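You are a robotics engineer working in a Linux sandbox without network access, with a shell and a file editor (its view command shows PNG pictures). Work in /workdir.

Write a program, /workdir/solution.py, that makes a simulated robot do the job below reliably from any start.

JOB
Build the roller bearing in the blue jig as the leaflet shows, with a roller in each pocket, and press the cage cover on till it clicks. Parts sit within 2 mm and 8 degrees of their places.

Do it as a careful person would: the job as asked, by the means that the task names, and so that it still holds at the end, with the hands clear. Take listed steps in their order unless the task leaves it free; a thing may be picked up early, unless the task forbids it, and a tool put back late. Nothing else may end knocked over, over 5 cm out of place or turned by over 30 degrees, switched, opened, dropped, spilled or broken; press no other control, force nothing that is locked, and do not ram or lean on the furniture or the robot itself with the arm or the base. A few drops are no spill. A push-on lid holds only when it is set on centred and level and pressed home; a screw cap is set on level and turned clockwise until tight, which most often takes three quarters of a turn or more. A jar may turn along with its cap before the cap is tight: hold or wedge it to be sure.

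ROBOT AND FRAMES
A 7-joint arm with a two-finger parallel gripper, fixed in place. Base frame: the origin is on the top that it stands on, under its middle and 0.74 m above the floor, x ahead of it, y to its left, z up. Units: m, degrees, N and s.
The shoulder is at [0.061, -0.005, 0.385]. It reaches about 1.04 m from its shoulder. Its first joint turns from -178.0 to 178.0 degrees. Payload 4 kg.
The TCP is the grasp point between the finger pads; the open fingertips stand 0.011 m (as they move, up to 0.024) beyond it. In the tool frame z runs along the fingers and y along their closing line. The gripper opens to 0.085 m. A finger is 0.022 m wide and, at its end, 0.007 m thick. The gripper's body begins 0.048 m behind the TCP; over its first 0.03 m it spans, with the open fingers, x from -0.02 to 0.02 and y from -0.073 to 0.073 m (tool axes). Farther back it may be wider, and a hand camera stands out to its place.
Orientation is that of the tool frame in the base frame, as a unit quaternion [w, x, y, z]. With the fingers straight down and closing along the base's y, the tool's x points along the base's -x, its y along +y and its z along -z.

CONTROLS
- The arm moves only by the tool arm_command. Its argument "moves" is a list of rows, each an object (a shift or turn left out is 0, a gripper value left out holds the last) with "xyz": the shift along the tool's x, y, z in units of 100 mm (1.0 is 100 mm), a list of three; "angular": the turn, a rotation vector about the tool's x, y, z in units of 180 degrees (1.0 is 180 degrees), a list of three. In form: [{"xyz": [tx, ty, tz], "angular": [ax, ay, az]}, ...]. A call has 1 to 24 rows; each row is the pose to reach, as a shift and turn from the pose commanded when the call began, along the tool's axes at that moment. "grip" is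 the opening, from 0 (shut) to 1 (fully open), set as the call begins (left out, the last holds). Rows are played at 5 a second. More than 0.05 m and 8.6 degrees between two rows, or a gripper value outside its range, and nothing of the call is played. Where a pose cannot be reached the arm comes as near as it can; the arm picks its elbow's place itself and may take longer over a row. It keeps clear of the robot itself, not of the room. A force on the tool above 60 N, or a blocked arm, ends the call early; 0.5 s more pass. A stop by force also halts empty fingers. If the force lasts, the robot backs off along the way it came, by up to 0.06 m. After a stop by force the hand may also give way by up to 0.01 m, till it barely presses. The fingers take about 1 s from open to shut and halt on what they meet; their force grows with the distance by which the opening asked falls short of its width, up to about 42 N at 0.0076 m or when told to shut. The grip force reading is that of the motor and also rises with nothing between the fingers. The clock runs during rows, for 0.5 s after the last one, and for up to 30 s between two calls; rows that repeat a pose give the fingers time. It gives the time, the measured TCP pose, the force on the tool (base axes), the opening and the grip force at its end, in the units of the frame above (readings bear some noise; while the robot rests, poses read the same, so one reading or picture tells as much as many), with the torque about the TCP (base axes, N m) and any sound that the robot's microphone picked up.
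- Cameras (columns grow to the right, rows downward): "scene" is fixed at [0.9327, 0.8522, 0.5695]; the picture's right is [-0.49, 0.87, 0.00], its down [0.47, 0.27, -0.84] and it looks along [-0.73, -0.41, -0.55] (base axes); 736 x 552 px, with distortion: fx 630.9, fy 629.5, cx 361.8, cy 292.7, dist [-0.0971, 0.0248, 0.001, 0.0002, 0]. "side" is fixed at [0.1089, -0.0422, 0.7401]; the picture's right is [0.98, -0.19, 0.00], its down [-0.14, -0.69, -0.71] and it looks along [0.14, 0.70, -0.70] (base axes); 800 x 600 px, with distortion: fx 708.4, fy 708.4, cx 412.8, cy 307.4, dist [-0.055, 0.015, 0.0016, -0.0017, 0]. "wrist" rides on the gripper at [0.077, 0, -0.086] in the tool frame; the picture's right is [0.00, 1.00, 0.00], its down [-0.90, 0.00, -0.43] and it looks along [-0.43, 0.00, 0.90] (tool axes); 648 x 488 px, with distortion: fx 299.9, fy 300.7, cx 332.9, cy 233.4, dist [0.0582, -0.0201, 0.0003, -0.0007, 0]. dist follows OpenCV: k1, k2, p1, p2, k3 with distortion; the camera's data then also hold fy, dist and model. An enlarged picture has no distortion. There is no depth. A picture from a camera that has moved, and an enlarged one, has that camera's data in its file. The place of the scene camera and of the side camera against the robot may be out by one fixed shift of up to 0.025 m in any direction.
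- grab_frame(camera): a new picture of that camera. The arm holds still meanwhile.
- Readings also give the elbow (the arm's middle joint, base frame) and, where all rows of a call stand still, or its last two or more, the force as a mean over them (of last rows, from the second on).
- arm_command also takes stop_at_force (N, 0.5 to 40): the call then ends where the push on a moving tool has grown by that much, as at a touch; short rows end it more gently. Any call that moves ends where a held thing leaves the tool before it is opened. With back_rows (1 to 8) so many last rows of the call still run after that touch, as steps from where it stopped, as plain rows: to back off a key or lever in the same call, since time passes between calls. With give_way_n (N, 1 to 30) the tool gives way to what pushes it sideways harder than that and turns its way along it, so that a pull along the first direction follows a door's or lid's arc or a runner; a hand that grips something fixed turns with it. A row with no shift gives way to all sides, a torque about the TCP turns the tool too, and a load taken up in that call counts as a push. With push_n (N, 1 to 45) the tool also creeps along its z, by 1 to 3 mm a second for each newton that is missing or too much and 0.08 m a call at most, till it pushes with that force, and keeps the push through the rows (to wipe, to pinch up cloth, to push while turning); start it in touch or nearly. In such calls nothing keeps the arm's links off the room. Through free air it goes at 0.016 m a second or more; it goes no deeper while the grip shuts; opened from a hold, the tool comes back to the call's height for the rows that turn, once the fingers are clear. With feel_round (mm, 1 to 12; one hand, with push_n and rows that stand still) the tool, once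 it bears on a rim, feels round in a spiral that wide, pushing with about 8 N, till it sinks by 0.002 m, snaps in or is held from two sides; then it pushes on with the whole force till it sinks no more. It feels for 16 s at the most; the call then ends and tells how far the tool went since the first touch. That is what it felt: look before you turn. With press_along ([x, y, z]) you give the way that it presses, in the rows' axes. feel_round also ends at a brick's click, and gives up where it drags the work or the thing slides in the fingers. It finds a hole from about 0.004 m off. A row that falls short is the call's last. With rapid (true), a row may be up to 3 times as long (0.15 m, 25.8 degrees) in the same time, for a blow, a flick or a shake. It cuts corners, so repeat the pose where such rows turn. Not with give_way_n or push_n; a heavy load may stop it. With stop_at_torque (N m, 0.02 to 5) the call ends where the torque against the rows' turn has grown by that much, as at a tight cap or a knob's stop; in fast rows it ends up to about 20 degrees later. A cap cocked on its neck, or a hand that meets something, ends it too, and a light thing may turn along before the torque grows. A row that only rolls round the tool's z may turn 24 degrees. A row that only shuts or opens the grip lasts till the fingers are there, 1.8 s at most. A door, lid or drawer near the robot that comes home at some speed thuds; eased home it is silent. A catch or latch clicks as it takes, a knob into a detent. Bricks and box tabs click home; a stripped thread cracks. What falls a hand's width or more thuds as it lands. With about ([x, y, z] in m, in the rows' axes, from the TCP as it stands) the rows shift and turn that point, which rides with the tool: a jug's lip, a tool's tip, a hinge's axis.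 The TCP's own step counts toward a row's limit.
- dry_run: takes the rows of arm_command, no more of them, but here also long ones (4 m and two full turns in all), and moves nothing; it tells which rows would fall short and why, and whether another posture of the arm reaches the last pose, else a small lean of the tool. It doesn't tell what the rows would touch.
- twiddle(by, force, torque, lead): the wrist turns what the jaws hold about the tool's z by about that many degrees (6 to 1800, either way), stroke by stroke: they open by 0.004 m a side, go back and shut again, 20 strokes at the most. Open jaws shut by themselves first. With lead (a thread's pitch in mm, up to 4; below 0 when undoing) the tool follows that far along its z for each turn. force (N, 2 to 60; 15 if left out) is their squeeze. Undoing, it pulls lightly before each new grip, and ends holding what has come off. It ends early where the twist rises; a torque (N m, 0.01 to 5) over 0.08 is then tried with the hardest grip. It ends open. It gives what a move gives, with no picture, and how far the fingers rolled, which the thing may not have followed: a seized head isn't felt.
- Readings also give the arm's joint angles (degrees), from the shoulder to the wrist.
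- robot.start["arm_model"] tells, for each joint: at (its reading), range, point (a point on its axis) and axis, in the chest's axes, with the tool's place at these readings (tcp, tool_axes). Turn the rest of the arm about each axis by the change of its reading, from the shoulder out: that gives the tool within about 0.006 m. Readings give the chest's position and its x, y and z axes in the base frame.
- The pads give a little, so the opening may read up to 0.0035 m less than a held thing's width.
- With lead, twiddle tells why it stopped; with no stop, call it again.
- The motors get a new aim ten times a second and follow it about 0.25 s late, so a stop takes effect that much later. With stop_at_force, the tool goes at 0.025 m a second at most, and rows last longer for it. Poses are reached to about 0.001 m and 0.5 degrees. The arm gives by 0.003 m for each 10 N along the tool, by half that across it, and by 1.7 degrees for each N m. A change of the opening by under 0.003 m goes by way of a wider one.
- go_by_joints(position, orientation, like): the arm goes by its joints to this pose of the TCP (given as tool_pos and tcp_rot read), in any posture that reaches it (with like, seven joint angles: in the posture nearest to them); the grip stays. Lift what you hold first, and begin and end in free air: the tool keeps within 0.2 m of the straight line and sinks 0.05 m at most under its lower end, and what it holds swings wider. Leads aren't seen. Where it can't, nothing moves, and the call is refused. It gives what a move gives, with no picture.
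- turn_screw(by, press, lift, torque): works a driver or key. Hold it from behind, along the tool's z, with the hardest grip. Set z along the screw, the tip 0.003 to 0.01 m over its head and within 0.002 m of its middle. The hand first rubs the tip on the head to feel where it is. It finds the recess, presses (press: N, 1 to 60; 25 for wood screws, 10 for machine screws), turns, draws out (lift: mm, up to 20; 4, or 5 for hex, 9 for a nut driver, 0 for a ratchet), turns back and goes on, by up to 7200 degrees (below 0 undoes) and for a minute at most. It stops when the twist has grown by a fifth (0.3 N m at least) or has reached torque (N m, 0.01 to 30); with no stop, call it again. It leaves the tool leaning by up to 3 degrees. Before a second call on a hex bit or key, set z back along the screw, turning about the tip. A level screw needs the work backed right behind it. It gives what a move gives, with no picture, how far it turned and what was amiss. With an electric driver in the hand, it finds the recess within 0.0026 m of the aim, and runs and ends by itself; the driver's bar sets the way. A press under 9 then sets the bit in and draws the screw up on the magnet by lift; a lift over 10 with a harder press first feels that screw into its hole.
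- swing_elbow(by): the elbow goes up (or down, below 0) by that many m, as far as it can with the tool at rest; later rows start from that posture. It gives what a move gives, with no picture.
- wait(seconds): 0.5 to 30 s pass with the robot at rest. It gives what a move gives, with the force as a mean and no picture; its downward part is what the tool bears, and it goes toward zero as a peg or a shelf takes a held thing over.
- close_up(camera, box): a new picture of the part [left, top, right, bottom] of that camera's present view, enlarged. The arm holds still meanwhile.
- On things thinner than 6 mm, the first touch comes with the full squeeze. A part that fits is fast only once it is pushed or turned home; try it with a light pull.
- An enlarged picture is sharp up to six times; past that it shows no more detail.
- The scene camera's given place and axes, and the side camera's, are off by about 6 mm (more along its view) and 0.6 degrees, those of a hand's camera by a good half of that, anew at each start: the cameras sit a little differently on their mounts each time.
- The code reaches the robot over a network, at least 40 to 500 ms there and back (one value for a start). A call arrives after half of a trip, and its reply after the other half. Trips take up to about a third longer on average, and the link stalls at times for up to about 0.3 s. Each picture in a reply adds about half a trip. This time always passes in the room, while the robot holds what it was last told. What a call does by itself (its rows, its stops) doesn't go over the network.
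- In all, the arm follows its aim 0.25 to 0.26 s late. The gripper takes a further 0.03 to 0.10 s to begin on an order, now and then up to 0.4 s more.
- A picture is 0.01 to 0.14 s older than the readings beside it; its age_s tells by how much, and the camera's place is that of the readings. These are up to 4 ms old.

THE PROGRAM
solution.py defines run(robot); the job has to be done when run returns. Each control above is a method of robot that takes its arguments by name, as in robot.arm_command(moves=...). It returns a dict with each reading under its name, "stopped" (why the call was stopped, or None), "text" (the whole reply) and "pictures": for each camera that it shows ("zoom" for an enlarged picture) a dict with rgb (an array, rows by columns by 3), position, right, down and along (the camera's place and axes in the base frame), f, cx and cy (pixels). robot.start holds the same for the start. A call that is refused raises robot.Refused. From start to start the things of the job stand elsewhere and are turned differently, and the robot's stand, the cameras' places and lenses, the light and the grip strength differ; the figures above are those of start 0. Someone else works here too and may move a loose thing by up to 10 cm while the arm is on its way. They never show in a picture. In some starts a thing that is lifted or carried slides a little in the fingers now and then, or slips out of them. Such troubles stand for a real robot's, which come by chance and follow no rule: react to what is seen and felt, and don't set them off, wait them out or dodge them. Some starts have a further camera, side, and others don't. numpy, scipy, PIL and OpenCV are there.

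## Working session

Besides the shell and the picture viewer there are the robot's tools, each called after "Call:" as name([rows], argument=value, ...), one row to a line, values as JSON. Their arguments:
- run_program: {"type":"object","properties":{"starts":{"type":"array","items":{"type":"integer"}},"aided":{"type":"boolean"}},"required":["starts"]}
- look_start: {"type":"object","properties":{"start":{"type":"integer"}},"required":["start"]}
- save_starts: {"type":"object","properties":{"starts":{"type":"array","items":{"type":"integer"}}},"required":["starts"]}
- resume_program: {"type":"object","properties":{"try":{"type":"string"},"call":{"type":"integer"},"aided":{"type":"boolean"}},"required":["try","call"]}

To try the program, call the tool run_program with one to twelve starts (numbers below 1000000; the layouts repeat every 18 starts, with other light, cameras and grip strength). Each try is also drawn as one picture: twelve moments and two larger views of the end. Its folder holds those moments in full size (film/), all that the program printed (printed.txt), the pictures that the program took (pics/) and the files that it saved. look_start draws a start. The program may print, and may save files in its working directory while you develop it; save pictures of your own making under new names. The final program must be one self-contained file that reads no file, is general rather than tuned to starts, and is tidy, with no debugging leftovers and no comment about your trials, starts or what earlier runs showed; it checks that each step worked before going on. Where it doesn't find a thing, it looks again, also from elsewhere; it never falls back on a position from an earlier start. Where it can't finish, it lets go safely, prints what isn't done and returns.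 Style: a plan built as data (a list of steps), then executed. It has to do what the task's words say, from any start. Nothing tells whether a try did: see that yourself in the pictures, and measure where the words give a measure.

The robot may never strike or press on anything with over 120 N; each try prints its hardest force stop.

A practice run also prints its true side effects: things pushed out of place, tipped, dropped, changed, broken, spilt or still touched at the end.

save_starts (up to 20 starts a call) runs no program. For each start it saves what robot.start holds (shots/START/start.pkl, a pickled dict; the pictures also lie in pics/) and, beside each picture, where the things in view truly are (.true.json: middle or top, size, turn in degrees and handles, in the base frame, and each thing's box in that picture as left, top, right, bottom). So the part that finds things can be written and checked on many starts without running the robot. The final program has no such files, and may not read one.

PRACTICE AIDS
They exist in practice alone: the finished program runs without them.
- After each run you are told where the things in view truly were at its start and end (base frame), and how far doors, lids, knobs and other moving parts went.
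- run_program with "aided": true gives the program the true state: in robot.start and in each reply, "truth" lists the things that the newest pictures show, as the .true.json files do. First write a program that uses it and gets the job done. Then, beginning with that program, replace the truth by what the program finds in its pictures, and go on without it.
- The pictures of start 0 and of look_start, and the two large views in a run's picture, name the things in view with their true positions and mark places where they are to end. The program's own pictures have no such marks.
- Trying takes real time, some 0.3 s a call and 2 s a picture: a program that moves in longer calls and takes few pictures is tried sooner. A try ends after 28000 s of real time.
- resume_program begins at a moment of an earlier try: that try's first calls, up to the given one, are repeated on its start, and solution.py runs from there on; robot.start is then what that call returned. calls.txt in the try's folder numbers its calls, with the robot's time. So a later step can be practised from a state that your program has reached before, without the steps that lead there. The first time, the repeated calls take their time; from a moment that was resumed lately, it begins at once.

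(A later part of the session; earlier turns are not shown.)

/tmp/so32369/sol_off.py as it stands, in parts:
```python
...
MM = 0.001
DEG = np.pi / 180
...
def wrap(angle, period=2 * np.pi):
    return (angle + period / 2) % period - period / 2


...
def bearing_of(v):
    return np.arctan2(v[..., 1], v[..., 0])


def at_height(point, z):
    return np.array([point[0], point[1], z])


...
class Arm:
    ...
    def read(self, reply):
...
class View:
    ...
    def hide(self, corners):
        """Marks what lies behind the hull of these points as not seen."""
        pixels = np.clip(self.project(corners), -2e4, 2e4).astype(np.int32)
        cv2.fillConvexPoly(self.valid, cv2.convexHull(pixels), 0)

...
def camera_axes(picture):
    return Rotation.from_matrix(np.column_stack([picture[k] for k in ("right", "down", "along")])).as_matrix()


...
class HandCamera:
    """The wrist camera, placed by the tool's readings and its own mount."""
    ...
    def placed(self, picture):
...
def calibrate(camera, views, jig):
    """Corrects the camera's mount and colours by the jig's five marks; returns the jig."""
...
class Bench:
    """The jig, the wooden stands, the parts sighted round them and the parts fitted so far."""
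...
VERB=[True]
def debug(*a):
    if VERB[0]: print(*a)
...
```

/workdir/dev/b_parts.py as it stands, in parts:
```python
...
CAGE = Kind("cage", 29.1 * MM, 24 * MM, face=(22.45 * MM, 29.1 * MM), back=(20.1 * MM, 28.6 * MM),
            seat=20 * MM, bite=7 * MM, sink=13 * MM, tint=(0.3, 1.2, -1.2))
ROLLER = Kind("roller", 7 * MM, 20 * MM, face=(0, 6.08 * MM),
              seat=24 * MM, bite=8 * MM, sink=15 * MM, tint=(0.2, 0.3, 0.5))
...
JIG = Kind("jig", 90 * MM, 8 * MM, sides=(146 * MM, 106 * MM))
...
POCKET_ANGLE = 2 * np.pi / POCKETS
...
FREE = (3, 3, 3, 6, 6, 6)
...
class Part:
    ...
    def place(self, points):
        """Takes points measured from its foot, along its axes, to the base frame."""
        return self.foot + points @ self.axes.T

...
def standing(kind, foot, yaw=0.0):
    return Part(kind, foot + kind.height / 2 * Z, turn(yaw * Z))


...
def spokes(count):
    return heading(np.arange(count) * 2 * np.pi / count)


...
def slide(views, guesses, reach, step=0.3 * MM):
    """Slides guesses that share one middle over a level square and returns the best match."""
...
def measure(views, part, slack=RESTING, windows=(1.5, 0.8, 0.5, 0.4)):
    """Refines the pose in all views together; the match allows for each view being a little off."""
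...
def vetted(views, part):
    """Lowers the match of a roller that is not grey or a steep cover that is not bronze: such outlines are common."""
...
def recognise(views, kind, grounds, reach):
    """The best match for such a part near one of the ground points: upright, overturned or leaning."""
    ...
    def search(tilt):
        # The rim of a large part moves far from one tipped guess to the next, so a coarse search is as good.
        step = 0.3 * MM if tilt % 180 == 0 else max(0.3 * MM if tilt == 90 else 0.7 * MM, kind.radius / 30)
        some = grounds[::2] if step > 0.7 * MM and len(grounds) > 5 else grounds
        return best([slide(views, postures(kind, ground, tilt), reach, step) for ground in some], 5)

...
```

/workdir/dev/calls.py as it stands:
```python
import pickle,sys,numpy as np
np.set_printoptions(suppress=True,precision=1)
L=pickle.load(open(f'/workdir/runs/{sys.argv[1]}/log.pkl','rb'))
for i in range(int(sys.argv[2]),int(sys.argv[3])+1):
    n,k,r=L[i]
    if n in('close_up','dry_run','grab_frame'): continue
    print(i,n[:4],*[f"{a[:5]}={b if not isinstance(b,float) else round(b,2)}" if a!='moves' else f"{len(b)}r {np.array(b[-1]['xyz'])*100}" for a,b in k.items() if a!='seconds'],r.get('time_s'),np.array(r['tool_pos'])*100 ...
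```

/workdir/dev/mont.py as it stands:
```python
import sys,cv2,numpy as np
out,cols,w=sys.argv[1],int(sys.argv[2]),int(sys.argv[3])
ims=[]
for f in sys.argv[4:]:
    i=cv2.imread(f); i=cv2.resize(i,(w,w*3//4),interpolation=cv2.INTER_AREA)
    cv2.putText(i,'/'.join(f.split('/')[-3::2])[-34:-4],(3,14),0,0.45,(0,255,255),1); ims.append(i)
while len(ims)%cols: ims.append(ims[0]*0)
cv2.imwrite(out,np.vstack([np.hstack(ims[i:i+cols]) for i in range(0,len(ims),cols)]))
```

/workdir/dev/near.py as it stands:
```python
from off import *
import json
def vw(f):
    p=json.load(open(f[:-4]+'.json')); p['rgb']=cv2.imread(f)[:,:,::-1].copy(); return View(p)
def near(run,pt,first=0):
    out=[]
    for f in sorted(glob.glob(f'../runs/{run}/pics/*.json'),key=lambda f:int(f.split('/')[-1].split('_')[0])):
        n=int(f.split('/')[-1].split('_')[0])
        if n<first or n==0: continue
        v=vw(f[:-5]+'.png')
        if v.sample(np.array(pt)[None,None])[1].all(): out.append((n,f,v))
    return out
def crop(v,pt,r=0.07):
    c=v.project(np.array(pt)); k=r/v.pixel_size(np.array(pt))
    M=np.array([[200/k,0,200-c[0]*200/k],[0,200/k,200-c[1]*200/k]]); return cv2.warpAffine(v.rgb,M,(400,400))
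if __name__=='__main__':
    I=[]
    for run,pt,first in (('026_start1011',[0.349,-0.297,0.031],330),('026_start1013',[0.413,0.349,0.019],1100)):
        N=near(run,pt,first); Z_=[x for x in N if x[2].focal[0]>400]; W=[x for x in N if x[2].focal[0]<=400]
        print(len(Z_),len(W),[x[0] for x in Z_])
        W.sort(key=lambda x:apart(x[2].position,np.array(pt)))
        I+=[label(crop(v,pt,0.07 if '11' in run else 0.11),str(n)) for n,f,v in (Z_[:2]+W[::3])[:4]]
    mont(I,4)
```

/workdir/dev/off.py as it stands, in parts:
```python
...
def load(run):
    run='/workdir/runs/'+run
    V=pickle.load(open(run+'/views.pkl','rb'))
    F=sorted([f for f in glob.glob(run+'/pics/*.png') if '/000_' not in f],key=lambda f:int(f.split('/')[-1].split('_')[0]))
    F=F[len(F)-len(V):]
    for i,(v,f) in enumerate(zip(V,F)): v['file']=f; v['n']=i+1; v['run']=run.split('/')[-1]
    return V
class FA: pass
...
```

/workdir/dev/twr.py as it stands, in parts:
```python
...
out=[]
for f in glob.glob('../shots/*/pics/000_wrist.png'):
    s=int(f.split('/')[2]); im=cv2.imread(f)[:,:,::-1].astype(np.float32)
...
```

View /tmp/a.png

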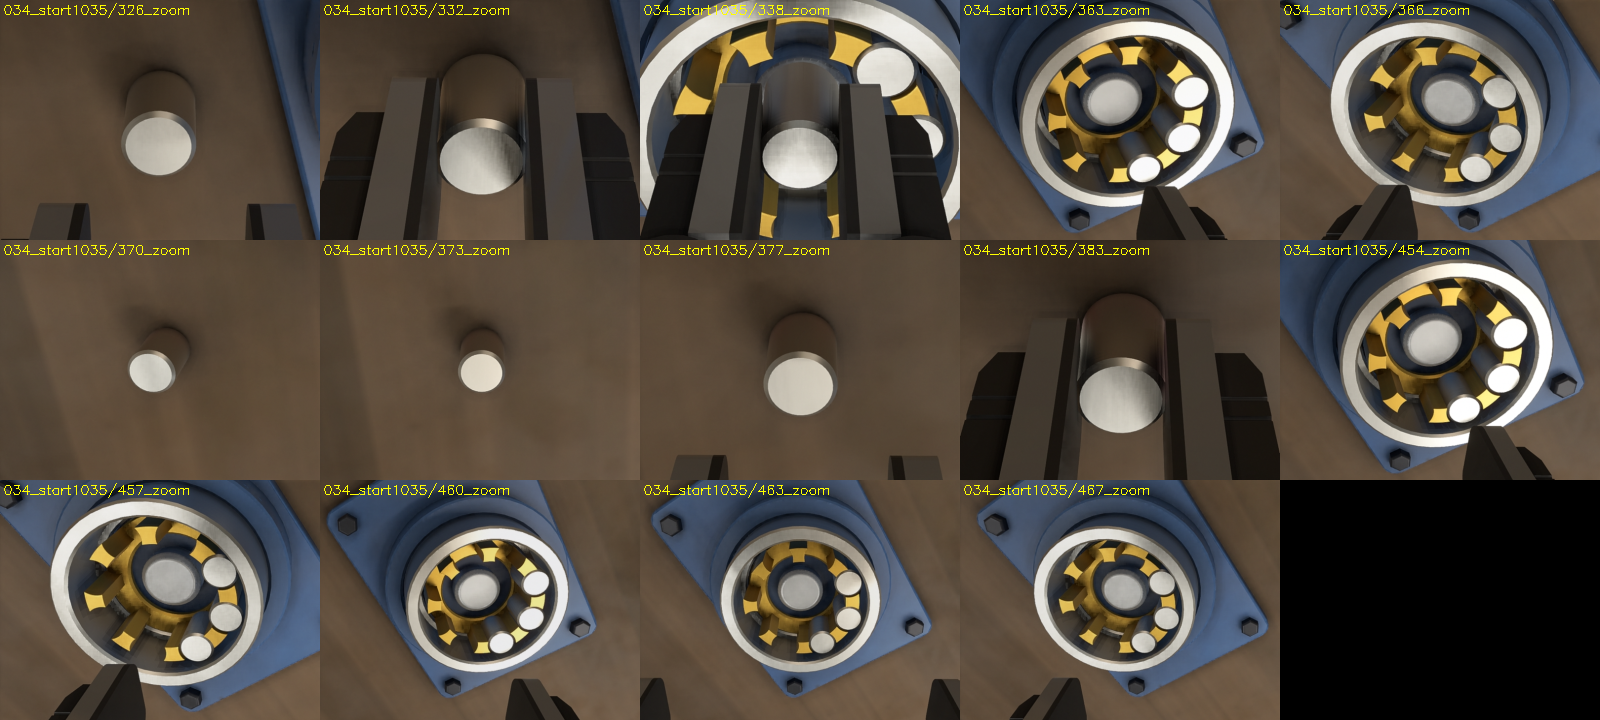

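```bash
cd /workdir; cat dev/t1011.py; cat runs/034_start1035/pics/454_zoom.json; echo; cat runs/034_start1035/pics/000_wrist.json; grep -n "debug\|tag(" dev/e_task.py | cut -c1-200
```

```text
from near import *
def pics(run,a,b): return [vw(f) for f in sorted(glob.glob(f'../runs/{run}/pics/*.png'),key=lambda f:int(f.split('/')[-1].split('_')[0])) if a<=int(f.split('/')[-1].split('_')[0])<=b]
VERB[0]=False
V=[v for v in pics('026_start1011',391,448) if v.focal[0]<400]; print(len(V))
b=Bench(standing(JIG,np.array([.35,-.233,0]),0))
pt=np.array([0.349,-0.297,0.031])
o=Bench.is_new
def spy(s,p):
    r=o(s,p)
    if p.kind is CAGE and apart(p.centre,pt)<0.05: print(p.centre/MM,round(p.match,2),r,round(s.fittings[0].beside(p.centre)/MM))
    return r
Bench.is_new=spy
b.survey(V)
print([(p.kind.name,round(p.match,2),(p.foot/MM).round().tolist()) for p in b.sighted if apart(p.centre,pt)<0.07 or p.kind is CAGE])
V=[v for v in pics('026_start1013',1100,1163) if v.focal[0]<400][-16:]
b=Bench(standing(JIG,np.array([.5,.217,0]),0)); b.survey(V)
s=[p for p in b.sighted if p.kind is INNER_RING][0]; print(s.centre,s.match)
part=recognise(pics('026_start1013',1164,1167),INNER_RING,[at_height(s.centre,0)],0.015); print(part.centre,part.axis,part.match)
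b.sighted=[p for p in b.sighted if p is not s and part.beside(p.centre)>0]
pickle.dump((b,part),open('/tmp/b1013.pkl','wb'))
print('sheet gap',b.sheets[0].beside(part.centre))
ob=b.obstacles(part.centre,part.kind.radius)
print(sorted([(round(b.room(ob,*g.pose(b.settled(part)),g.width)/MM,1),round(g.yaw/DEG),round(g.tilt/DEG)) for g in grips(part)])[-3:])
{"position": [0.4442, -0.1792, 0.1979], "right": [-0.5208, -0.8537, 0.0022], "down": [-0.7711, 0.4715, 0.4278], "along": [-0.3664, 0.2211, -0.9039], "f": 909.4, "cx": 75.5, "cy": 203.2, "age_s": 0.051}
{"position": [0.4644, 0.0609, 0.4269], "right": [0.0022, 1.0, 0.0002], "down": [0.9017, -0.0021, 0.4324], "along": [0.4324, -0.0008, -0.9017], "f": 299.9, "cx": 332.9, "cy": 233.4, "fy": 300.7, "dist": [0.0582, -0.0201, 0.0003, -0.0007, 0], "model": "radial", "age_s": 0.043}72:                debug("plate", lookout, plate, len(marks))
84:            tag(kind='calib', jig=(jig.foot, bearing_of(jig.axes[:, 0])))
96:            tag(kind='survey', jig=(bench.centre, bench.yaw))
99:        debug("sighted", [(p.kind.name, round(float(p.match), 2), (p.foot / MM).round().tolist()) for p in bench.sighted[:18]])
103:        tag(kind='examine', sighting=(sighting.kind.name, grounds), reach=reach)
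110:        debug("examined", part)
117:        debug("from afar", sighting.centre / MM, sighting.match, part)
151:        tag(kind='stray', part=kind.name, jig=(bench.centre, bench.yaw), fitted=[p.centre for p in bench.fitted])
152:        debug("stray", part, (part.centre - bench.centre) / MM)
180:        debug("chosen", lowest, best)
198:        debug("last look", part)
209:        debug("gripped", arm.opening / MM, arm.reply["grip_force"], (arm.position - position) / MM, self.held.centre / MM, arm.reply["force"])
215:        debug("in grip", seen)
217:        tag(kind='hand', held=(kind.name, self.held.centre, self.held.axes))
231:        tag(kind='hand', held=(kind.name, self.held.centre, self.held.axes))
238:        debug("held", arm.opening / MM, self.held.centre / MM, (fit.centre - part.centre) / MM, fit)
291:        debug("parked", part, spot / MM)
351:            debug("over", (arm.position - stages[-1]) / MM)
353:        debug("lowered", (arm.position - entered) / MM, arm.reply["force"], (depth - kind.seat) / MM)
356:            debug("felt round", (arm.position - entered) / MM, arm.reply["force"])
365:        debug("down", (arm.position - above) / MM, arm.reply["force"])
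376:            debug("inspect", cage, (cage.centre - bench.centre) / MM)
381:        debug("inspect", part, (part.centre - seat.centre) / MM, proud / MM)
393:        debug("touch", (arm.position[2] - home[2]) / MM, arm.sounds)
397:        debug("pressed", force, proud / MM, arm.sounds)
482:            debug("STEP", step.name, attempt)
488:            debug("TROUBLE", trouble, "" if isinstance(trouble, Trouble) else traceback.format_exc())
```

```bash
cd /workdir/dev; cat near.py; cat > rp.py <<'E'
# replays the pictures of a tidy run: calibrates on its jig views and returns corrected views
from off import *
import json
VERB[0]=False
class Run:
    def __init__(s,run,centre):
        s.dir=f'/workdir/runs/{run}/pics'; s.files={int(f.split('/')[-1].split('_')[0]):f for f in glob.glob(s.dir+'/*.png') if '/000_' not in f}
        s.m0=Rotation.from_matrix(np.column_stack([[0,1,0],[-.9017,0,-.4324],[-.4324,0,.9017]])).as_matrix(); s.o0=np.array([.077,0,-.086])
        c=s.cam=HandCamera.__new__(HandCamera); c.arm=FA(); c.offset=s.o0.copy(); c.mount=s.m0.copy(); c.balance=np.ones(3,np.float32)
        N=sorted(s.files); first=[i for i in range(len(N)) if all('zoom' in s.files[n] for n in N[i:i+8]) and 'wrist' in s.files[N[i+8]]][0]
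        s.jig=calibrate(c,[s.view(n) for n in N[first:first+8]],standing(JIG,np.array([*centre,0.]),0))
    def view(s,n,opening=.085):
        f=s.files[n]; p=json.load(open(f[:-3]+'json')); p['rgb']=cv2.imread(f)[:,:,::-1].copy()
        a=s.cam.arm; a.axes=camera_axes(p)@s.m0.T; a.position=np.array(p['position'])-a.axes@s.o0; a.opening=opening
        return s.cam.placed(p)
    def views(s,*ns): return [s.view(n) for n in ns]
E
sed -i 's/for i in range(len(N)) if all/for i in range(len(N)-9) if all/' rp.py
cat > t1035.py <<'E'
from rp import *
r=Run('034_start1035',(.35,-.183)); b=Bench(r.jig); print(b.centre/MM,b.yaw/DEG)
for pair in [(222,225),(268,271),(312,315),(363,366),(454,457)]:
    views=r.views(*pair); foot=at_height(b.centre,CAGE.seat)
    cage=measure(views,slide(views,[standing(CAGE,foot,b.yaw+by*DEG) for by in range(-21,22,3)],3*MM),FREE)
    print(pair,(cage.centre-b.centre)/MM,wrap(bearing_of(cage.axes[:,0])-b.yaw,POCKET_ANGLE)/DEG,cage.match)
    for k in (4,5,6):
        seat=b.seat(ROLLER,k); p=vetted(views,measure(views,slide(views,[seat],6*MM),FREE)); print('   ',k,(p.centre-seat.centre)/MM,round(p.match,2))
views=r.views(460,463,467)
for v,k in product(views,(4,5,6)): v.hide(b.seat(ROLLER,k).place(ROLLER.height*Z+7.5*MM*spokes(16)))
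p=recognise(views,ROLLER,[at_height(b.centre,l) for l in np.arange(.024,.0515,.003)],.0525); print((p.centre-b.centre)/MM,p.axis,p.match)
E
python3 t1035.py
```

```text
from off import *
import json
def vw(f):
    p=json.load(open(f[:-4]+'.json')); p['rgb']=cv2.imread(f)[:,:,::-1].copy(); return View(p)
def near(run,pt,first=0):
    out=[]
    for f in sorted(glob.glob(f'../runs/{run}/pics/*.json'),key=lambda f:int(f.split('/')[-1].split('_')[0])):
        n=int(f.split('/')[-1].split('_')[0])
        if n<first or n==0: continue
        v=vw(f[:-5]+'.png')
        if v.sample(np.array(pt)[None,None])[1].all(): out.append((n,f,v))
    return out
def crop(v,pt,r=0.07):
    c=v.project(np.array(pt)); k=r/v.pixel_size(np.array(pt))
    M=np.array([[200/k,0,200-c[0]*200/k],[0,200/k,200-c[1]*200/k]]); return cv2.warpAffine(v.rgb,M,(400,400))
if __name__=='__main__':
    I=[]
    for run,pt,first in (('026_start1011',[0.349,-0.297,0.031],330),('026_start1013',[0.413,0.349,0.019],1100)):
        N=near(run,pt,first); Z_=[x for x in N if x[2].focal[0]>400]; W=[x for x in N if x[2].focal[0]<=400]
        print(len(Z_),len(W),[x[0] for x in Z_])
        W.sort(key=lambda x:apart(x[2].position,np.array(pt)))
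        I+=[label(crop(v,pt,0.07 if '11' in run else 0.11),str(n)) for n,f,v in (Z_[:2]+W[::3])[:4]]
    mont(I,4)
[ 350.95 -182.33    0.  ] 0.0005575704830907816
(222, 225) [-0.28 -0.38 31.1 ] -0.9042720922634648 0.99330354
    4 [-0.28 -1.28 -0.68] 0.32
    5 [-1.94 -2.4  -0.06] 0.23
    6 [-2.17  0.01 -1.24] 0.04
(268, 271) [-0.59  0.18 31.17] -2.440031116852656 0.99553573
    4 [-0.58  1.47 -1.14] 1.0
    5 [-2.36 -2.2  -0.23] 0.21
    6 [-3.21  1.09 -0.62] 0.05
(312, 315) [ 0.06 -0.57 31.73] 0.44339144289492066 0.99553573
    4 [ 0.18 -0.63 -0.49] 0.99
    5 [ 0.27 -0.43 -0.57] 1.0
    6 [-1.16 -0.27 -0.45] 0.06
(363, 366) [-0.5  -0.59 31.33] -5.896869252505379 1.0
    4 [ 0.02  2.1  -1.03] 0.93
    5 [-2.26  1.42 -0.96] 1.0
    6 [-3.01 -0.57 -0.94] 1.0
(454, 457) [-0.58 -0.59 31.57] -5.924932472803036 1.0
    4 [-0.38  2.03 -0.64] 1.0
    5 [-2.4   1.47 -0.72] 1.0
    6 [-3.37 -0.41 -0.67] 1.0
[ -3.02 -26.56  34.01] [0. 0. 1.] 1.0
```

```bash
cd /workdir; sed -n 225,318p runs/034_start1035/calls.txt | awk '{printf "%s:%.1f:%s ", $1, $2-p, substr($4,1,3); p=$2}'; echo; for s in 1032 1033; do ls runs/034_start$s/pics/*.png | sed 's/.*\///; s/_zoom.png/z/; s/_wrist.png/w/' | sort -n | tr '\n' ' '; echo; done; grep -h "felt round" runs/0{1,2}*/debug.txt 2>/dev/null | wc -l; grep -B3 -A3 "felt round" runs/0{1,2}*/debug.txt | cut -c1-220 | head -90
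```

```text
225:323.2:arm 226:2.1:arm 227:1.4:arm 228:1.2:arm 229:1.9:arm 230:1.3:wai 231:1.6:arm 232:1.4:wai 233:0.3:clo 234:1.6:arm 235:1.3:wai 236:0.4:clo 237:1.8:arm 238:1.4:wai 239:0.3:clo 240:1.4:arm 241:1.3:wai 242:0.4:clo 243:1.9:dry 244:1.7:arm 245:1.4:wai 246:0.3:clo 247:4.3:arm 248:1.0:arm 249:1.0:arm 250:1.0:arm 251:1.3:arm 252:0.4:clo 253:2.0:arm 254:1.3:wai 255:0.4:dry 256:3.5:arm 257:1.3:wai 258:0.3:clo 259:1.5:arm 260:1.3:wai 261:1.2:arm 262:1.7:arm 263:1.0:arm 264:1.3:arm 265:1.0:arm 266:2.0:arm 267:1.4:arm 268:1.3:arm 269:1.2:arm 270:1.8:arm 271:1.3:wai 272:2.9:arm 273:1.3:wai 274:0.3:clo 275:1.6:arm 276:1.3:wai 277:0.3:clo 278:1.7:arm 279:1.4:wai 280:0.4:clo 281:1.3:arm 282:1.4:wai 283:0.3:clo 284:1.8:dry 285:1.3:arm 286:1.3:wai 287:0.3:clo 288:4.0:arm 289:1.0:arm 290:1.1:arm 291:1.0:arm 292:1.4:arm 293:0.4:clo 294:2.0:arm 295:1.3:wai 296:0.4:dry 297:3.3:arm 298:1.3:wai 299:0.4:clo 300:1.5:arm 301:1.3:wai 302:1.2:arm 303:1.2:arm 304:1.0:arm 305:1.1:arm 306:1.6:arm 307:1.2:arm 308:1.3:arm 309:1.0:arm 310:1.9:arm 311:18.4:arm 312:1.4:arm 313:1.4:arm 314:1.2:arm 315:1.8:arm 316:1.4:wai 317:1.2:arm 318:1.3:wai 
000_scene.png 000_side.png 000w 009w 010z 014z 017z 021z 025z 029z 032z 036z 039z 044w 047w 051w 054w 058w 061w 065w 068w 072w 075w 079w 082w 086w 089w 093w 096w 103z 106z 110z 117z 124z 141z 144z 147z 151z 155z 162z 169z 178z 181z 185z 190z 196z 213z 216z 219z 222z 228z 234z 241z 259z 262z 265z 269z 277z 284z 294z 307z 310z 314z 320z 327z 336z 339z 343z 349z 356z 375z 378z 381z 384z 388z 393z 400z 418z 422z 425z 428z 438z 445z 470w 473w 476w 479w 482w 485w 488w 491w 495w 498w 501w 504w 507w 510w 513w 516w 525z 528z 532z 538z 544z 562z 565z 568z 571z 575z 579z 586z 604z 607z 610z 613z 618z 624z 630z 644z 647z 651z 654z 658z 662z 668z 676z 679z 683z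 690z 696z 710z 713z 716z 719z 729z 732z 741z 749z 752z 757z 763z 769z 778z 781z 785z 791z 798z 816z 819z 822z 825z 829z 835z 841z 860z 863z 866z 869z 875z 881z 888z 907z 910z 913z 916z 919z 924z 930z 936z 949z 952z 
000_scene.png 000_side.png 000w 008w 009z 012z 016z 020z 023z 028z 032z 036z 039z 044w 047w 051w 054w 058w 061w 065w 068w 072w 075w 079w 082w 086w 089w 093w 096w 103z 106z 111z 115z 122z 143z 146z 149z 153z 157z 164z 170z 190z 193z 197z 200z 203z 215z 218z 221z 225z 229z 241w 244w 247w 250w 254w 257w 260w 263w 266w 270w 273w 276w 279w 282w 286w 289w 295z 298z 302z 308z 315z 334z 337z 340z 344z 348z 354z 361z 374z 378z 381z 384z 388z 394z 401z 419z 422z 425z 429z 435z 440z 446z 465z 468z 471z 474z 478z 485z 491z 511z 514z 518z 521z 525z 531z 537z 554z 557z 560z 563z 567z 572z 578z 597z 600z 604z 607z 612z 618z 624z 640z 643z 646z 649z 653z 659z 665z 684z 687z 690z 693z 700z 706z 712z 726z 729z 
39
runs/010_start13/debug.txt-[390|v103]   reply: ['stopped in row 9: the force on the tool '] [0.4172, -0.2501, 0.0807] [-0.1, 0.5, 0.9]
runs/010_start13/debug.txt-[390|v103] lowered [-0.98  1.29  5.71] [-0.1, 0.5, 0.9] 10.65
runs/010_start13/debug.txt-[391|v103]   reply: ['stopped in row 8: it sank and bears again, or is held from two sides; the commanded pose is now the measured one', 'the tool went since the first touch: [0.0013, 0.0023, -
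runs/010_start13/debug.txt:[391|v103] felt round [ 0.52  3.19 -2.89] [0.4, 0.8, 0.2]
runs/010_start13/debug.txt-[393|v103] down [-0.06 -0.26 -2.39] [-0.8, 0.1, 0.4]
runs/010_start13/debug.txt-[402|v105] inspect <cage [ 399.3  -233.21   31.22] tilt 0.2 yaw 44.7 m 0.99 err [-0.7 -0.2 -0.8] tyaw 0.0> [-0.52 -0.22 31.22]
runs/010_start13/debug.txt-[402|v105] inspect <roller [ 417.71 -252.     33.1 ] tilt 1.0 m 1.00 err [-0.3  0.  -0.9]> [-0.41 -0.75 -0.9 ] -0.78
--
runs/010_start13/debug.txt-[424|v110]   reply: ['stopped in row 10: the force on the tool'] [0.4232, -0.2335, 0.0803] [0.0, 0.3, 1.3]
runs/010_start13/debug.txt-[424|v110] lowered [-1.49 -0.04  5.4 ] [0.0, 0.3, 1.3] 10.95
runs/010_start13/debug.txt-[425|v110]   reply: ['stopped in row 8: it sank and bears again, or is held from two sides; the commanded pose is now the measured one', 'the tool went since the first touch: [0.0006, 0.0001, -
runs/010_start13/debug.txt:[425|v110] felt round [-1.19 -0.14 -2.8 ] [1.4, -0.5, 0.1]
runs/010_start13/debug.txt-[427|v110] down [ 0.19 -0.68 -2.2 ] [-0.6, 0.4, 1.5]
runs/010_start13/debug.txt-[436|v112] inspect <cage [ 399.32 -233.13   31.3 ] tilt 0.2 yaw 44.7 m 0.99 err [-0.7 -0.1 -0.7] tyaw 0.0> [-0.5  -0.15 31.3 ]
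runs/010_start13/debug.txt-[436|v112] inspect <roller [ 425.71 -233.08   33.02] tilt 1.5 m 1.00 err [-0.3  0.9 -1. ]> [ 0.03 -0.12 -0.98] -0.81
--
runs/010_start13/debug.txt-[771|v200]   reply: ['stopped in row 11: the force on the tool'] [0.4022, -0.2324, 0.0897] [-0.3, -0.6, -0.6]
runs/010_start13/debug.txt-[771|v200] lowered [ 1.35  1.04 16.  ] [-0.3, -0.6, -0.6] 3.76
runs/010_start13/debug.txt-[772|v200]   reply: ['stopped in row 8: it sank and bears again, or is held from two sides; the commanded pose is now the measured one', 'the tool went since the first touch: [-0.0003, 0.0001, 
runs/010_start13/debug.txt:[772|v200] felt round [ 1.05  0.34 -6.1 ] [-0.8, -0.8, 0.1]
runs/010_start13/debug.txt-[774|v200] down [ 0.45  0.14 -2.4 ] [2.0, 3.6, -0.9]
runs/010_start13/debug.txt-[783|v202] inspect <inner ring [ 399.34 -232.8    35.76] tilt 0.2 m 1.00 err [-0.7  0.2 -1.2]> [-0.48  0.19 -0.74] -0.67
runs/010_start13/debug.txt-[783|v202] STEP lay the cover on the cage 0
--
runs/010_start16/debug.txt-[103|v30] over [-0.34  0.31 -0.23]
runs/010_start16/debug.txt-[104|v30] lowered [0.06 0.21 1.57] [-0.1, -0.7, -3.0] 0.00
runs/010_start16/debug.txt-[105|v30]   reply: ['stopped in row 8: it sank and bears again, or is held from two sides; the commanded pose is now the measured one', 'the tool went since the first touch: [-0.0002, -0.0008, 
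runs/010_start16/debug.txt:[105|v30] felt round [ 0.06 -0.39 -5.23] [1.5, 1.4, -2.0]
runs/010_start16/debug.txt-[106|v30] down [-0.24 -0.39 -2.43] [0.2, 0.0, -3.1]
runs/010_start16/debug.txt-[115|v32] inspect <outer ring [499.55 216.74  33.12] tilt 0.1 m 0.98 err [-0.5 -0.3 -0.9]> [-0.41 -0.43 -0.88] -0.79
runs/010_start16/debug.txt-[115|v32] STEP set the cage in the outer ring 0
--
runs/010_start22/debug.txt-[515|v122]   reply: ['stopped in row 10: the force on the tool'] [0.4313, -0.2153, 0.0798] [0.6, 1.1, 0.8]
runs/010_start22/debug.txt-[515|v122] lowered [-0.   -1.03  4.85] [0.6, 1.1, 0.8] 11.37
runs/010_start22/debug.txt-[516|v122]   reply: ['stopped in row 8: it sank and bears again, or is held from two sides; the commanded pose is now the measured one', 'the tool went since the first touch: [0.0, -0.0005, -0.
runs/010_start22/debug.txt:[516|v122] felt round [ 0.4  -1.83 -2.65] [-0.8, 0.0, 1.1]
runs/010_start22/debug.txt-[518|v122] down [-0.04  0.01 -2.25] [-0.1, 0.6, 1.3]
runs/010_start22/debug.txt-[527|v124] inspect <cage [ 449.88 -233.6    31.34] tilt 0.3 yaw 44.8 m 0.99 err [-0.1  0.4 -0.7] tyaw 0.0> [ 0.08 -0.45 31.34]
runs/010_start22/debug.txt-[527|v124] inspect <roller [ 431.48 -215.1    33.08] tilt 0.8 m 1.00 err [-0.5 -0.1 -0.9]> [ 0.02 -0.16 -0.92] -0.82
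--
runs/010_start23/debug.txt-[277|v73]   reply: ['stopped in row 10: the force on the tool'] [0.4872, 0.2052, 0.0809] [0.7, 0.1, 0.1]
runs/010_start23/debug.txt-[277|v73] lowered [0.76 0.73 5.97] [0.7, 0.1, 0.1] 7.64
runs/010_start23/debug.txt-[278|v73]   reply: ['stopped in row 8: it sank and bears again, or is held from two sides; the commanded pose is now the measured one', 'the tool went since the first touch: [0.0007, -0.0032, -
runs/010_start23/debug.txt:[278|v73] felt round [ 1.56 -2.47 -6.23] [0.7, 1.3, 0.9]
runs/010_start23/debug.txt-[280|v73] down [ 0.25  0.02 -2.43] [-0.1, 0.4, -0.8]
runs/010_start23/debug.txt-[290|v75] inspect <cage [499.83 216.79  31.2 ] tilt 0.1 yaw 44.4 m 0.98 err [-0.2 -0.2 -0.8] tyaw 44.0> [-0.13 -0.19 31.2 ]
runs/010_start23/debug.txt-[290|v75] inspect <roller [481.48 198.81  33.1 ] tilt 1.8 m 1.00 err [-0.5 -0.2 -0.9]> [-0.18  0.09 -0.9 ] -0.68
--
runs/010_start23/debug.txt-[420|v101]   reply: ['stopped in row 9: the force on the tool '] [0.5135, 0.2288, 0.0811] [0.2, 1.0, 1.0]
runs/010_start23/debug.txt-[420|v101] lowered [-0.68 -1.55  6.11] [0.2, 1.0, 1.0] 10.55
runs/010_start23/debug.txt-[421|v101]   reply: ['stopped in row 8: it sank and bears again, or is held from two sides; the commanded pose is now the measured one', 'the tool went since the first touch: [-0.0015, 0.0012, 
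runs/010_start23/debug.txt:[421|v101] felt round [-1.18  0.25 -6.49] [0.2, 0.4, 0.9]
runs/010_start23/debug.txt-[422|v101] down [ 0.32 -0.22 -2.29] [-0.7, -0.1, 0.1]
runs/010_start23/debug.txt-[431|v103] inspect <cage [499.62 216.21  31.41] tilt 0.1 yaw 0.3 m 0.99 err [-0.4  0.2 -0.6] tyaw 0.0> [-0.34 -0.77 31.41]
runs/010_start23/debug.txt-[431|v103] inspect <roller [517.82 234.53  33.36] tilt 1.2 m 0.97 err [-0.2 -0.5 -0.6]> [-0.42 -0.72 -0.64] -0.49
--
runs/010_start23/debug.txt-[601|v143]   reply: ['stopped in row 8: the force on the tool '] [0.4825, 0.2337, 0.077] [0.4, 0.1, 0.0]
runs/010_start23/debug.txt-[601|v143] lowered [ 0.38 -0.53  2.06] [0.4, 0.1, 0.0] 14.08
runs/010_start23/debug.txt-[602|v143]   reply: ['the tool went since the first touch: [0.0002, 0.0019, 0.0]'] [0.4831, 0.2357, 0.0723] [-2.1, -3.6, 8.6]
runs/010_start23/debug.txt:[602|v143] felt round [ 0.98  1.47 -2.64] [-2.1, -3.6, 8.6]
runs/010_start23/debug.txt-[604|v143]   reply: ['stopped in row 2: the force on the tool '] [0.4829, 0.2359, 0.0723] [-0.3, -0.2, 0.7]
runs/010_start23/debug.txt-[604|v143] down [ 0.71  0.92 -2.14] [-0.3, -0.2, 0.7]
runs/010_start23/debug.txt-[613|v145] inspect <cage [500.12 217.01  31.34] tilt 0.2 yaw 43.3 m 0.98 err [ 0.1  0.  -0.7] tyaw 43.0> [ 0.17  0.03 31.34]
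--
runs/010_start27/debug.txt-[288|v70]   reply: ['stopped in row 8: the force on the tool '] [0.3669, -0.2006, 0.0781] [0.0, -0.1, 0.6]
runs/010_start27/debug.txt-[288|v70] lowered [-0.71  0.74  3.17] [0.0, -0.1, 0.6] 13.40
runs/010_start27/debug.txt-[289|v70]   reply: ['stopped in row 8: it sank and bears again, or is held from two sides; the commanded pose is now the measured one', 'the tool went since the first touch: [0.0002, -0.0004, -
runs/010_start27/debug.txt:[289|v70] felt round [-0.31  0.54 -2.83] [-0.3, 0.2, 1.5]
runs/010_start27/debug.txt-[290|v70] down [-0.04 -0.61 -2.23] [-0.6, -0.1, 1.2]
runs/010_start27/debug.txt-[299|v72] inspect <cage [ 349.08 -182.78   31.47] tilt 0.1 yaw 0.2 m 0.99 err [ 0.1  0.2 -0.5] tyaw 0.0> [-0.75  0.24 31.47]
runs/010_start27/debug.txt-[299|v72] inspect <roller [ 367.68 -201.39   33.2 ] tilt 0.1 m 1.00 err [-0.3 -0.4 -0.8]> [-0.44 -0.1  -0.8 ] -0.79
--
runs/010_start27/debug.txt-[322|v77]   reply: ['stopped in row 7: the force on the tool '] [0.3748, -0.1822, 0.0827] [-0.7, -1.0, 0.2]
runs/010_start27/debug.txt-[322|v77] lowered [1.25 0.34 7.74] [-0.7, -1.0, 0.2] 12.46
runs/010_start27/debug.txt-[323|v77]   reply: ['the tool went since the first touch: [-0.0048, 0.0014, -0.0007]'] [0.3698, -0.1804, 0.0714] [-2.2, -3.1, 7.1]
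runs/010_start27/debug.txt:[323|v77] felt round [-3.75  2.14 -3.56] [-2.2, -3.1, 7.1]
runs/010_start27/debug.txt-[325|v77]   reply: ['stopped in row 2: the force on the tool '] [0.3703, -0.1806, 0.0717] [-1.4, -0.4, 1.2]
runs/010_start27/debug.txt-[325|v77] down [-4.01  2.26 -2.76] [-1.4, -0.4, 1.2]
runs/010_start27/debug.txt-[334|v79] inspect <cage [ 349.47 -182.9    31.35] tilt 0.4 yaw 5.8 m 0.92 err [-0.5  0.1 -0.7] tyaw 6.0> [-0.35  0.12 31.35]
--
runs/010_start27/debug.txt-[404|v93]   reply: ['stopped in row 9: the force on the tool '] [0.3499, -0.1618, 0.0786] [-0.6, -0.1, -0.6]
runs/010_start27/debug.txt-[404|v93] lowered [ 0.24 -1.11  3.68] [-0.6, -0.1, -0.6] 12.29
runs/010_start27/debug.txt-[405|v93]   reply: ['the tool went since the first touch: [-0.0003, -0.0012, -0.0036]'] [0.3497, -0.1631, 0.0684] [0.6, 2.8, 5.4]
runs/010_start27/debug.txt:[405|v93] felt round [ 0.04 -2.41 -6.52] [0.6, 2.8, 5.4]
runs/010_start27/debug.txt-[407|v93]   reply: ['stopped in row 2: the force on the tool '] [0.349, -0.1623, 0.0716] [-0.6, -0.5, 0.4]
runs/010_start27/debug.txt-[407|v93] down [-0.92 -1.81 -2.82] [-0.6, -0.5, 0.4]
runs/010_start27/debug.txt-[416|v95] inspect <cage [ 349.71 -183.05   31.42] tilt 0.1 yaw 2.6 m 0.99 err [-0.3 -0.1 -0.6] tyaw 3.0> [-0.12 -0.03 31.42]
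--
runs/010_start27/debug.txt-[471|v107] over [-0.34  0.35  1.08]
runs/010_start27/debug.txt-[472|v107] lowered [0.56 0.45 1.59] [0.1, 1.1, -1.1] 4.29
```

```bash
cd /workdir; python3 - <<'E'
import glob,re
for f in sorted(glob.glob('runs/0[123]*/debug.txt')):
    L=open(f).read().split('\n'); n=sum(' lowered ' in l for l in L)
    for i,l in enumerate(L):
        if 'felt round' in l:
            d=[x for x in L[i:i+6] if '] down' in x]; c=[x for x in L[i:i+8] if 'inspect <cage' in x]; lo=[x for x in L[i-3:i] if 'lowered' in x]
            print(f.split('/')[1],n,l.split(']')[0],'sank' if 'sank' in L[i-1] else 'FULL',lo[0].split('lowered')[1].split(']')[0] if lo else '',l.split('round')[1].split(']')[0],'| down',d[0].split('down')[1].split(']')[0] if d else None,re.search('tyaw [0-9.]+',c[0]).group(0) if c and 'tyaw' in c[0] else '')
E
python3 dev/calls.py 010_start27 320 327; cd runs/034_start1032; python3 /workdir/dev/mont.py /tmp/a.png 4 400 $PWD/pics/{425,428,438,445,525,528}_zoom.png $PWD/../034_start1033/pics/{225,229}_zoom.png $PWD/../034_start1033/pics/{197,203,215,218,221,295,298,302}_zoom.png
```

```text
010_start13 12 [391|v103 sank  [-0.98  1.29  5.71  [ 0.52  3.19 -2.89 | down  [-0.06 -0.26 -2.39 tyaw 0.0
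010_start13 12 [425|v110 sank  [-1.49 -0.04  5.4   [-1.19 -0.14 -2.8  | down  [ 0.19 -0.68 -2.2  tyaw 0.0
010_start13 12 [772|v200 sank  [ 1.35  1.04 16.    [ 1.05  0.34 -6.1  | down  [ 0.45  0.14 -2.4  
010_start16 12 [105|v30 sank  [0.06 0.21 1.57  [ 0.06 -0.39 -5.23 | down  [-0.24 -0.39 -2.43 
010_start22 12 [516|v122 sank  [-0.   -1.03  4.85  [ 0.4  -1.83 -2.65 | down  [-0.04  0.01 -2.25 tyaw 0.0
010_start23 12 [278|v73 sank  [0.76 0.73 5.97  [ 1.56 -2.47 -6.23 | down  [ 0.25  0.02 -2.43 tyaw 44.0
010_start23 12 [421|v101 sank  [-0.68 -1.55  6.11  [-1.18  0.25 -6.49 | down  [ 0.32 -0.22 -2.29 tyaw 0.0
010_start23 12 [602|v143 FULL  [ 0.38 -0.53  2.06  [ 0.98  1.47 -2.64 | down  [ 0.71  0.92 -2.14 tyaw 43.0
010_start27 11 [289|v70 sank  [-0.71  0.74  3.17  [-0.31  0.54 -2.83 | down  [-0.04 -0.61 -2.23 tyaw 0.0
010_start27 11 [323|v77 FULL  [1.25 0.34 7.74  [-3.75  2.14 -3.56 | down  [-4.01  2.26 -2.76 tyaw 6.0
010_start27 11 [405|v93 FULL  [ 0.24 -1.11  3.68  [ 0.04 -2.41 -6.52 | down  [-0.92 -1.81 -2.82 tyaw 3.0
010_start27 11 [473|v107 sank  [0.56 0.45 1.59  [-0.04 -0.65 -6.21 | down  [-0.04 -0.85 -2.51 
010_start30 11 [333|v79 FULL  [-0.71  1.27  2.93  [ 2.49 -0.03 -2.97 | down  [ 0.47 -1.71 -2.27 tyaw 43.0
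010_start30 11 [434|v100 sank  [ 0.92  1.   15.74  [ 1.12 -0.3  -6.06 | down  [ 0.32 -0.5  -2.26 
010_start31 12 [230|v58 sank  [0.21 0.93 3.85  [ 0.01  1.33 -2.65 | down  [ 0.37 -0.3  -2.15 tyaw 1.0
010_start31 12 [425|v98 sank  [1.54 1.58 5.78  [ 0.04 -0.42 -2.82 | down  [ 0.17 -0.23 -2.42 tyaw 0.0
010_start34 12 [275|v65 sank  [0.08 0.46 3.16  [ 0.18  0.96 -2.74 | down  [-0.36 -0.12 -2.24 tyaw 44.0
010_start34 12 [309|v72 FULL  [0.01 0.1  2.02  [ 1.61 -0.2  -2.68 | down  [ 0.59 -2.63 -2.28 tyaw 41.0
010_start34 12 [343|v79 sank  [-0.32  1.28  1.87  [-2.02  1.18 -2.93 | down  [ 0.27 -0.89 -2.33 tyaw 43.0
010_start34 12 [377|v86 FULL  [0.52 0.24 4.03  [ 0.22 -0.86 -2.87 | down  [ 0.73 -1.41 -2.37 tyaw 42.0
010_start35 12 [279|v73 sank  [0.43 0.05 4.09  [-1.67  0.45 -6.31 | down  [-0.71 -0.11 -2.51 tyaw 44.0
010_start35 12 [619|v149 sank  [ 0.74  0.22 14.77  [ 0.64  0.12 -6.13 | down  [ 0.34 -0.08 -2.63 
010_start9 12 [217|v54 sank  [2.35 0.06 4.99  [ 0.05 -2.44 -2.61 | down  [ 0.73  0.35 -2.01 tyaw 0.0
010_start9 12 [379|v94 sank  [-3.05 -0.33  5.96  [-0.65 -1.03 -2.74 | down  [-0.44 -0.29 -2.24 tyaw 43.0
010_start9 12 [414|v101 sank  [-0.57 -0.4   4.79  [-0.57  1.1  -2.61 | down  [-1.12 -0.22 -2.01 tyaw 44.0
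010_start9 12 [484|v115 sank  [2.8  0.3  6.61  [ 3.4   1.4  -2.49 | down  [ 0.41  0.16 -1.89 tyaw 44.0
010_start9 12 [518|v122 sank  [ 1.08 -0.49  4.57  [-0.72 -0.09 -2.63 | down  [-0.1  -0.36 -2.23 tyaw 0.0
010_start9 12 [778|v190 FULL  [-1.17  0.54  1.56  [-0.07  1.54 -3.14 | down  [-0.07  0.74 -2.44 
013_start39 11 [681|v146 sank  [-1.5  -0.24  5.58  [-0.8   0.36 -2.62 | down  [ 0.1   0.25 -2.32 tyaw 1.0
013_start40 11 [443|v102 sank  [ 0.31 -0.8   4.37  [ 1.01 -1.4  -2.73 | down  [-0.3  -0.11 -2.13 tyaw 0.0
013_start42 9 [592|v120 FULL  [-0.05  0.22  3.48  [-1.05  2.02 -2.72 | down  [-1.08  2.13 -2.12 tyaw 4.0
017_start55 12 [308|v63 sank  [0.72 1.   4.38  [ 0.32  0.7  -2.82 | down  [ 0.37 -0.11 -2.12 
017_start59 12 [256|v51 FULL  [1.22 0.04 3.4   [ 0.82  2.34 -2.8  | down  [ 1.03  1.87 -2.2  
017_start59 12 [651|v126 sank  [-0.04 -1.65  4.25  [-0.44 -1.45 -2.55 | down  [-0.06  0.03 -2.15 
017_start66 12 [322|v65 FULL  [ 0.03 -0.35  4.57  [-1.67 -4.55 -2.73 | down  [-3.39 -3.48 -2.13 
017_start66 12 [535|v100 sank  [-0.04  0.74 15.61  [ 0.96 -0.86 -5.89 | down  [ 0.56 -0.56 -3.19 
025_start323 12 [331|v66 FULL  [-0.8   0.03  5.    [-0.9   0.83 -2.6  | down  [-0.06  1.87 -2.1  
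025_start342 12 [590|v111 FULL  [ 0.46  0.29 15.17  [ 0.26 -0.61 -6.53 | down  [ 0.26 -0.81 -6.03 
025_start397 12 [315|v64 FULL  [-0.15  0.31  3.58  [-1.95  1.11 -2.82 | down  [-3.27  0.16 -2.12 
032_start306 6 [125|v35 FULL  [-0.55  0.37  5.96  [ 1.45 -2.23  5.96 | down None 
032_start306 6 [228|v59 FULL  [ 1.65  0.03 15.51  [ 2.45 -2.07  9.71 | down None 
032_start306 6 [335|v83 FULL  [-0.49  0.77 12.38  [-1.99  0.97  9.18 | down None 
032_start306 6 [439|v107 FULL  [ 0.41 -0.56 15.42  [0.91 0.44 9.42 | down None 
032_start306 6 [551|v134 FULL  [-0.51  1.46 10.73  [-1.91  1.76  7.43 | down None 
032_start306 6 [659|v161 FULL  [ 0.21 -0.53 16.53  [-0.89  0.57 12.63 | down None 
320 arm_ 2r [ 1.   0.4 10.8] 471.9 [ 374.3 -181.9   87.7] [-1.0, 0.1, -0.2] 0.0142 19.0   
321 wait 473.3 [ 374.3 -182.    88.1] [0.6, 0.0, -0.8] 0.0142 19.2   
322 arm_ 9r [-0.3  0.1 12.7] stop_=5 475.7 [ 374.8 -182.2   82.7] [-0.7, -1.0, 0.2] 0.0142 19.6 stopped in row 7: the force on the tool changed by  
323 arm_ 8r [0. 0. 0.] push_=8 feel_=3 press=[-0.001999998000002, -0.0, 0.9999980000019999] 493.7 [ 369.8 -180.4   71.4] [-2.2, -3.1, 7.1] 0.0136 19.2   
324 arm_ 6r [ 4.5  2.6 -3. ] stop_=10 495.8 [ 370.5 -180.4   71.6] [-6.2, -0.7, 6.1] 0.0136 19.0   
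325 arm_ 2r [-0.  -0.   2.5] stop_=5 497.5 [ 370.3 -180.6   71.7] [-1.4, -0.4, 1.2] 0.0136 19.3 stopped in row 2: the force on the tool changed by  
326 arm_ 1r [0 0 0] grip=0.27 499.5 [ 370.4 -180.6   71.9] [-0.2, 0.3, 0.6] 0.023 0.4   
327 arm_ 5r [ -0.   0. -45.] 501.4 [ 368.8 -180.   115.5] [0.0, -1.1, -0.2] 0.023 0.0   
```

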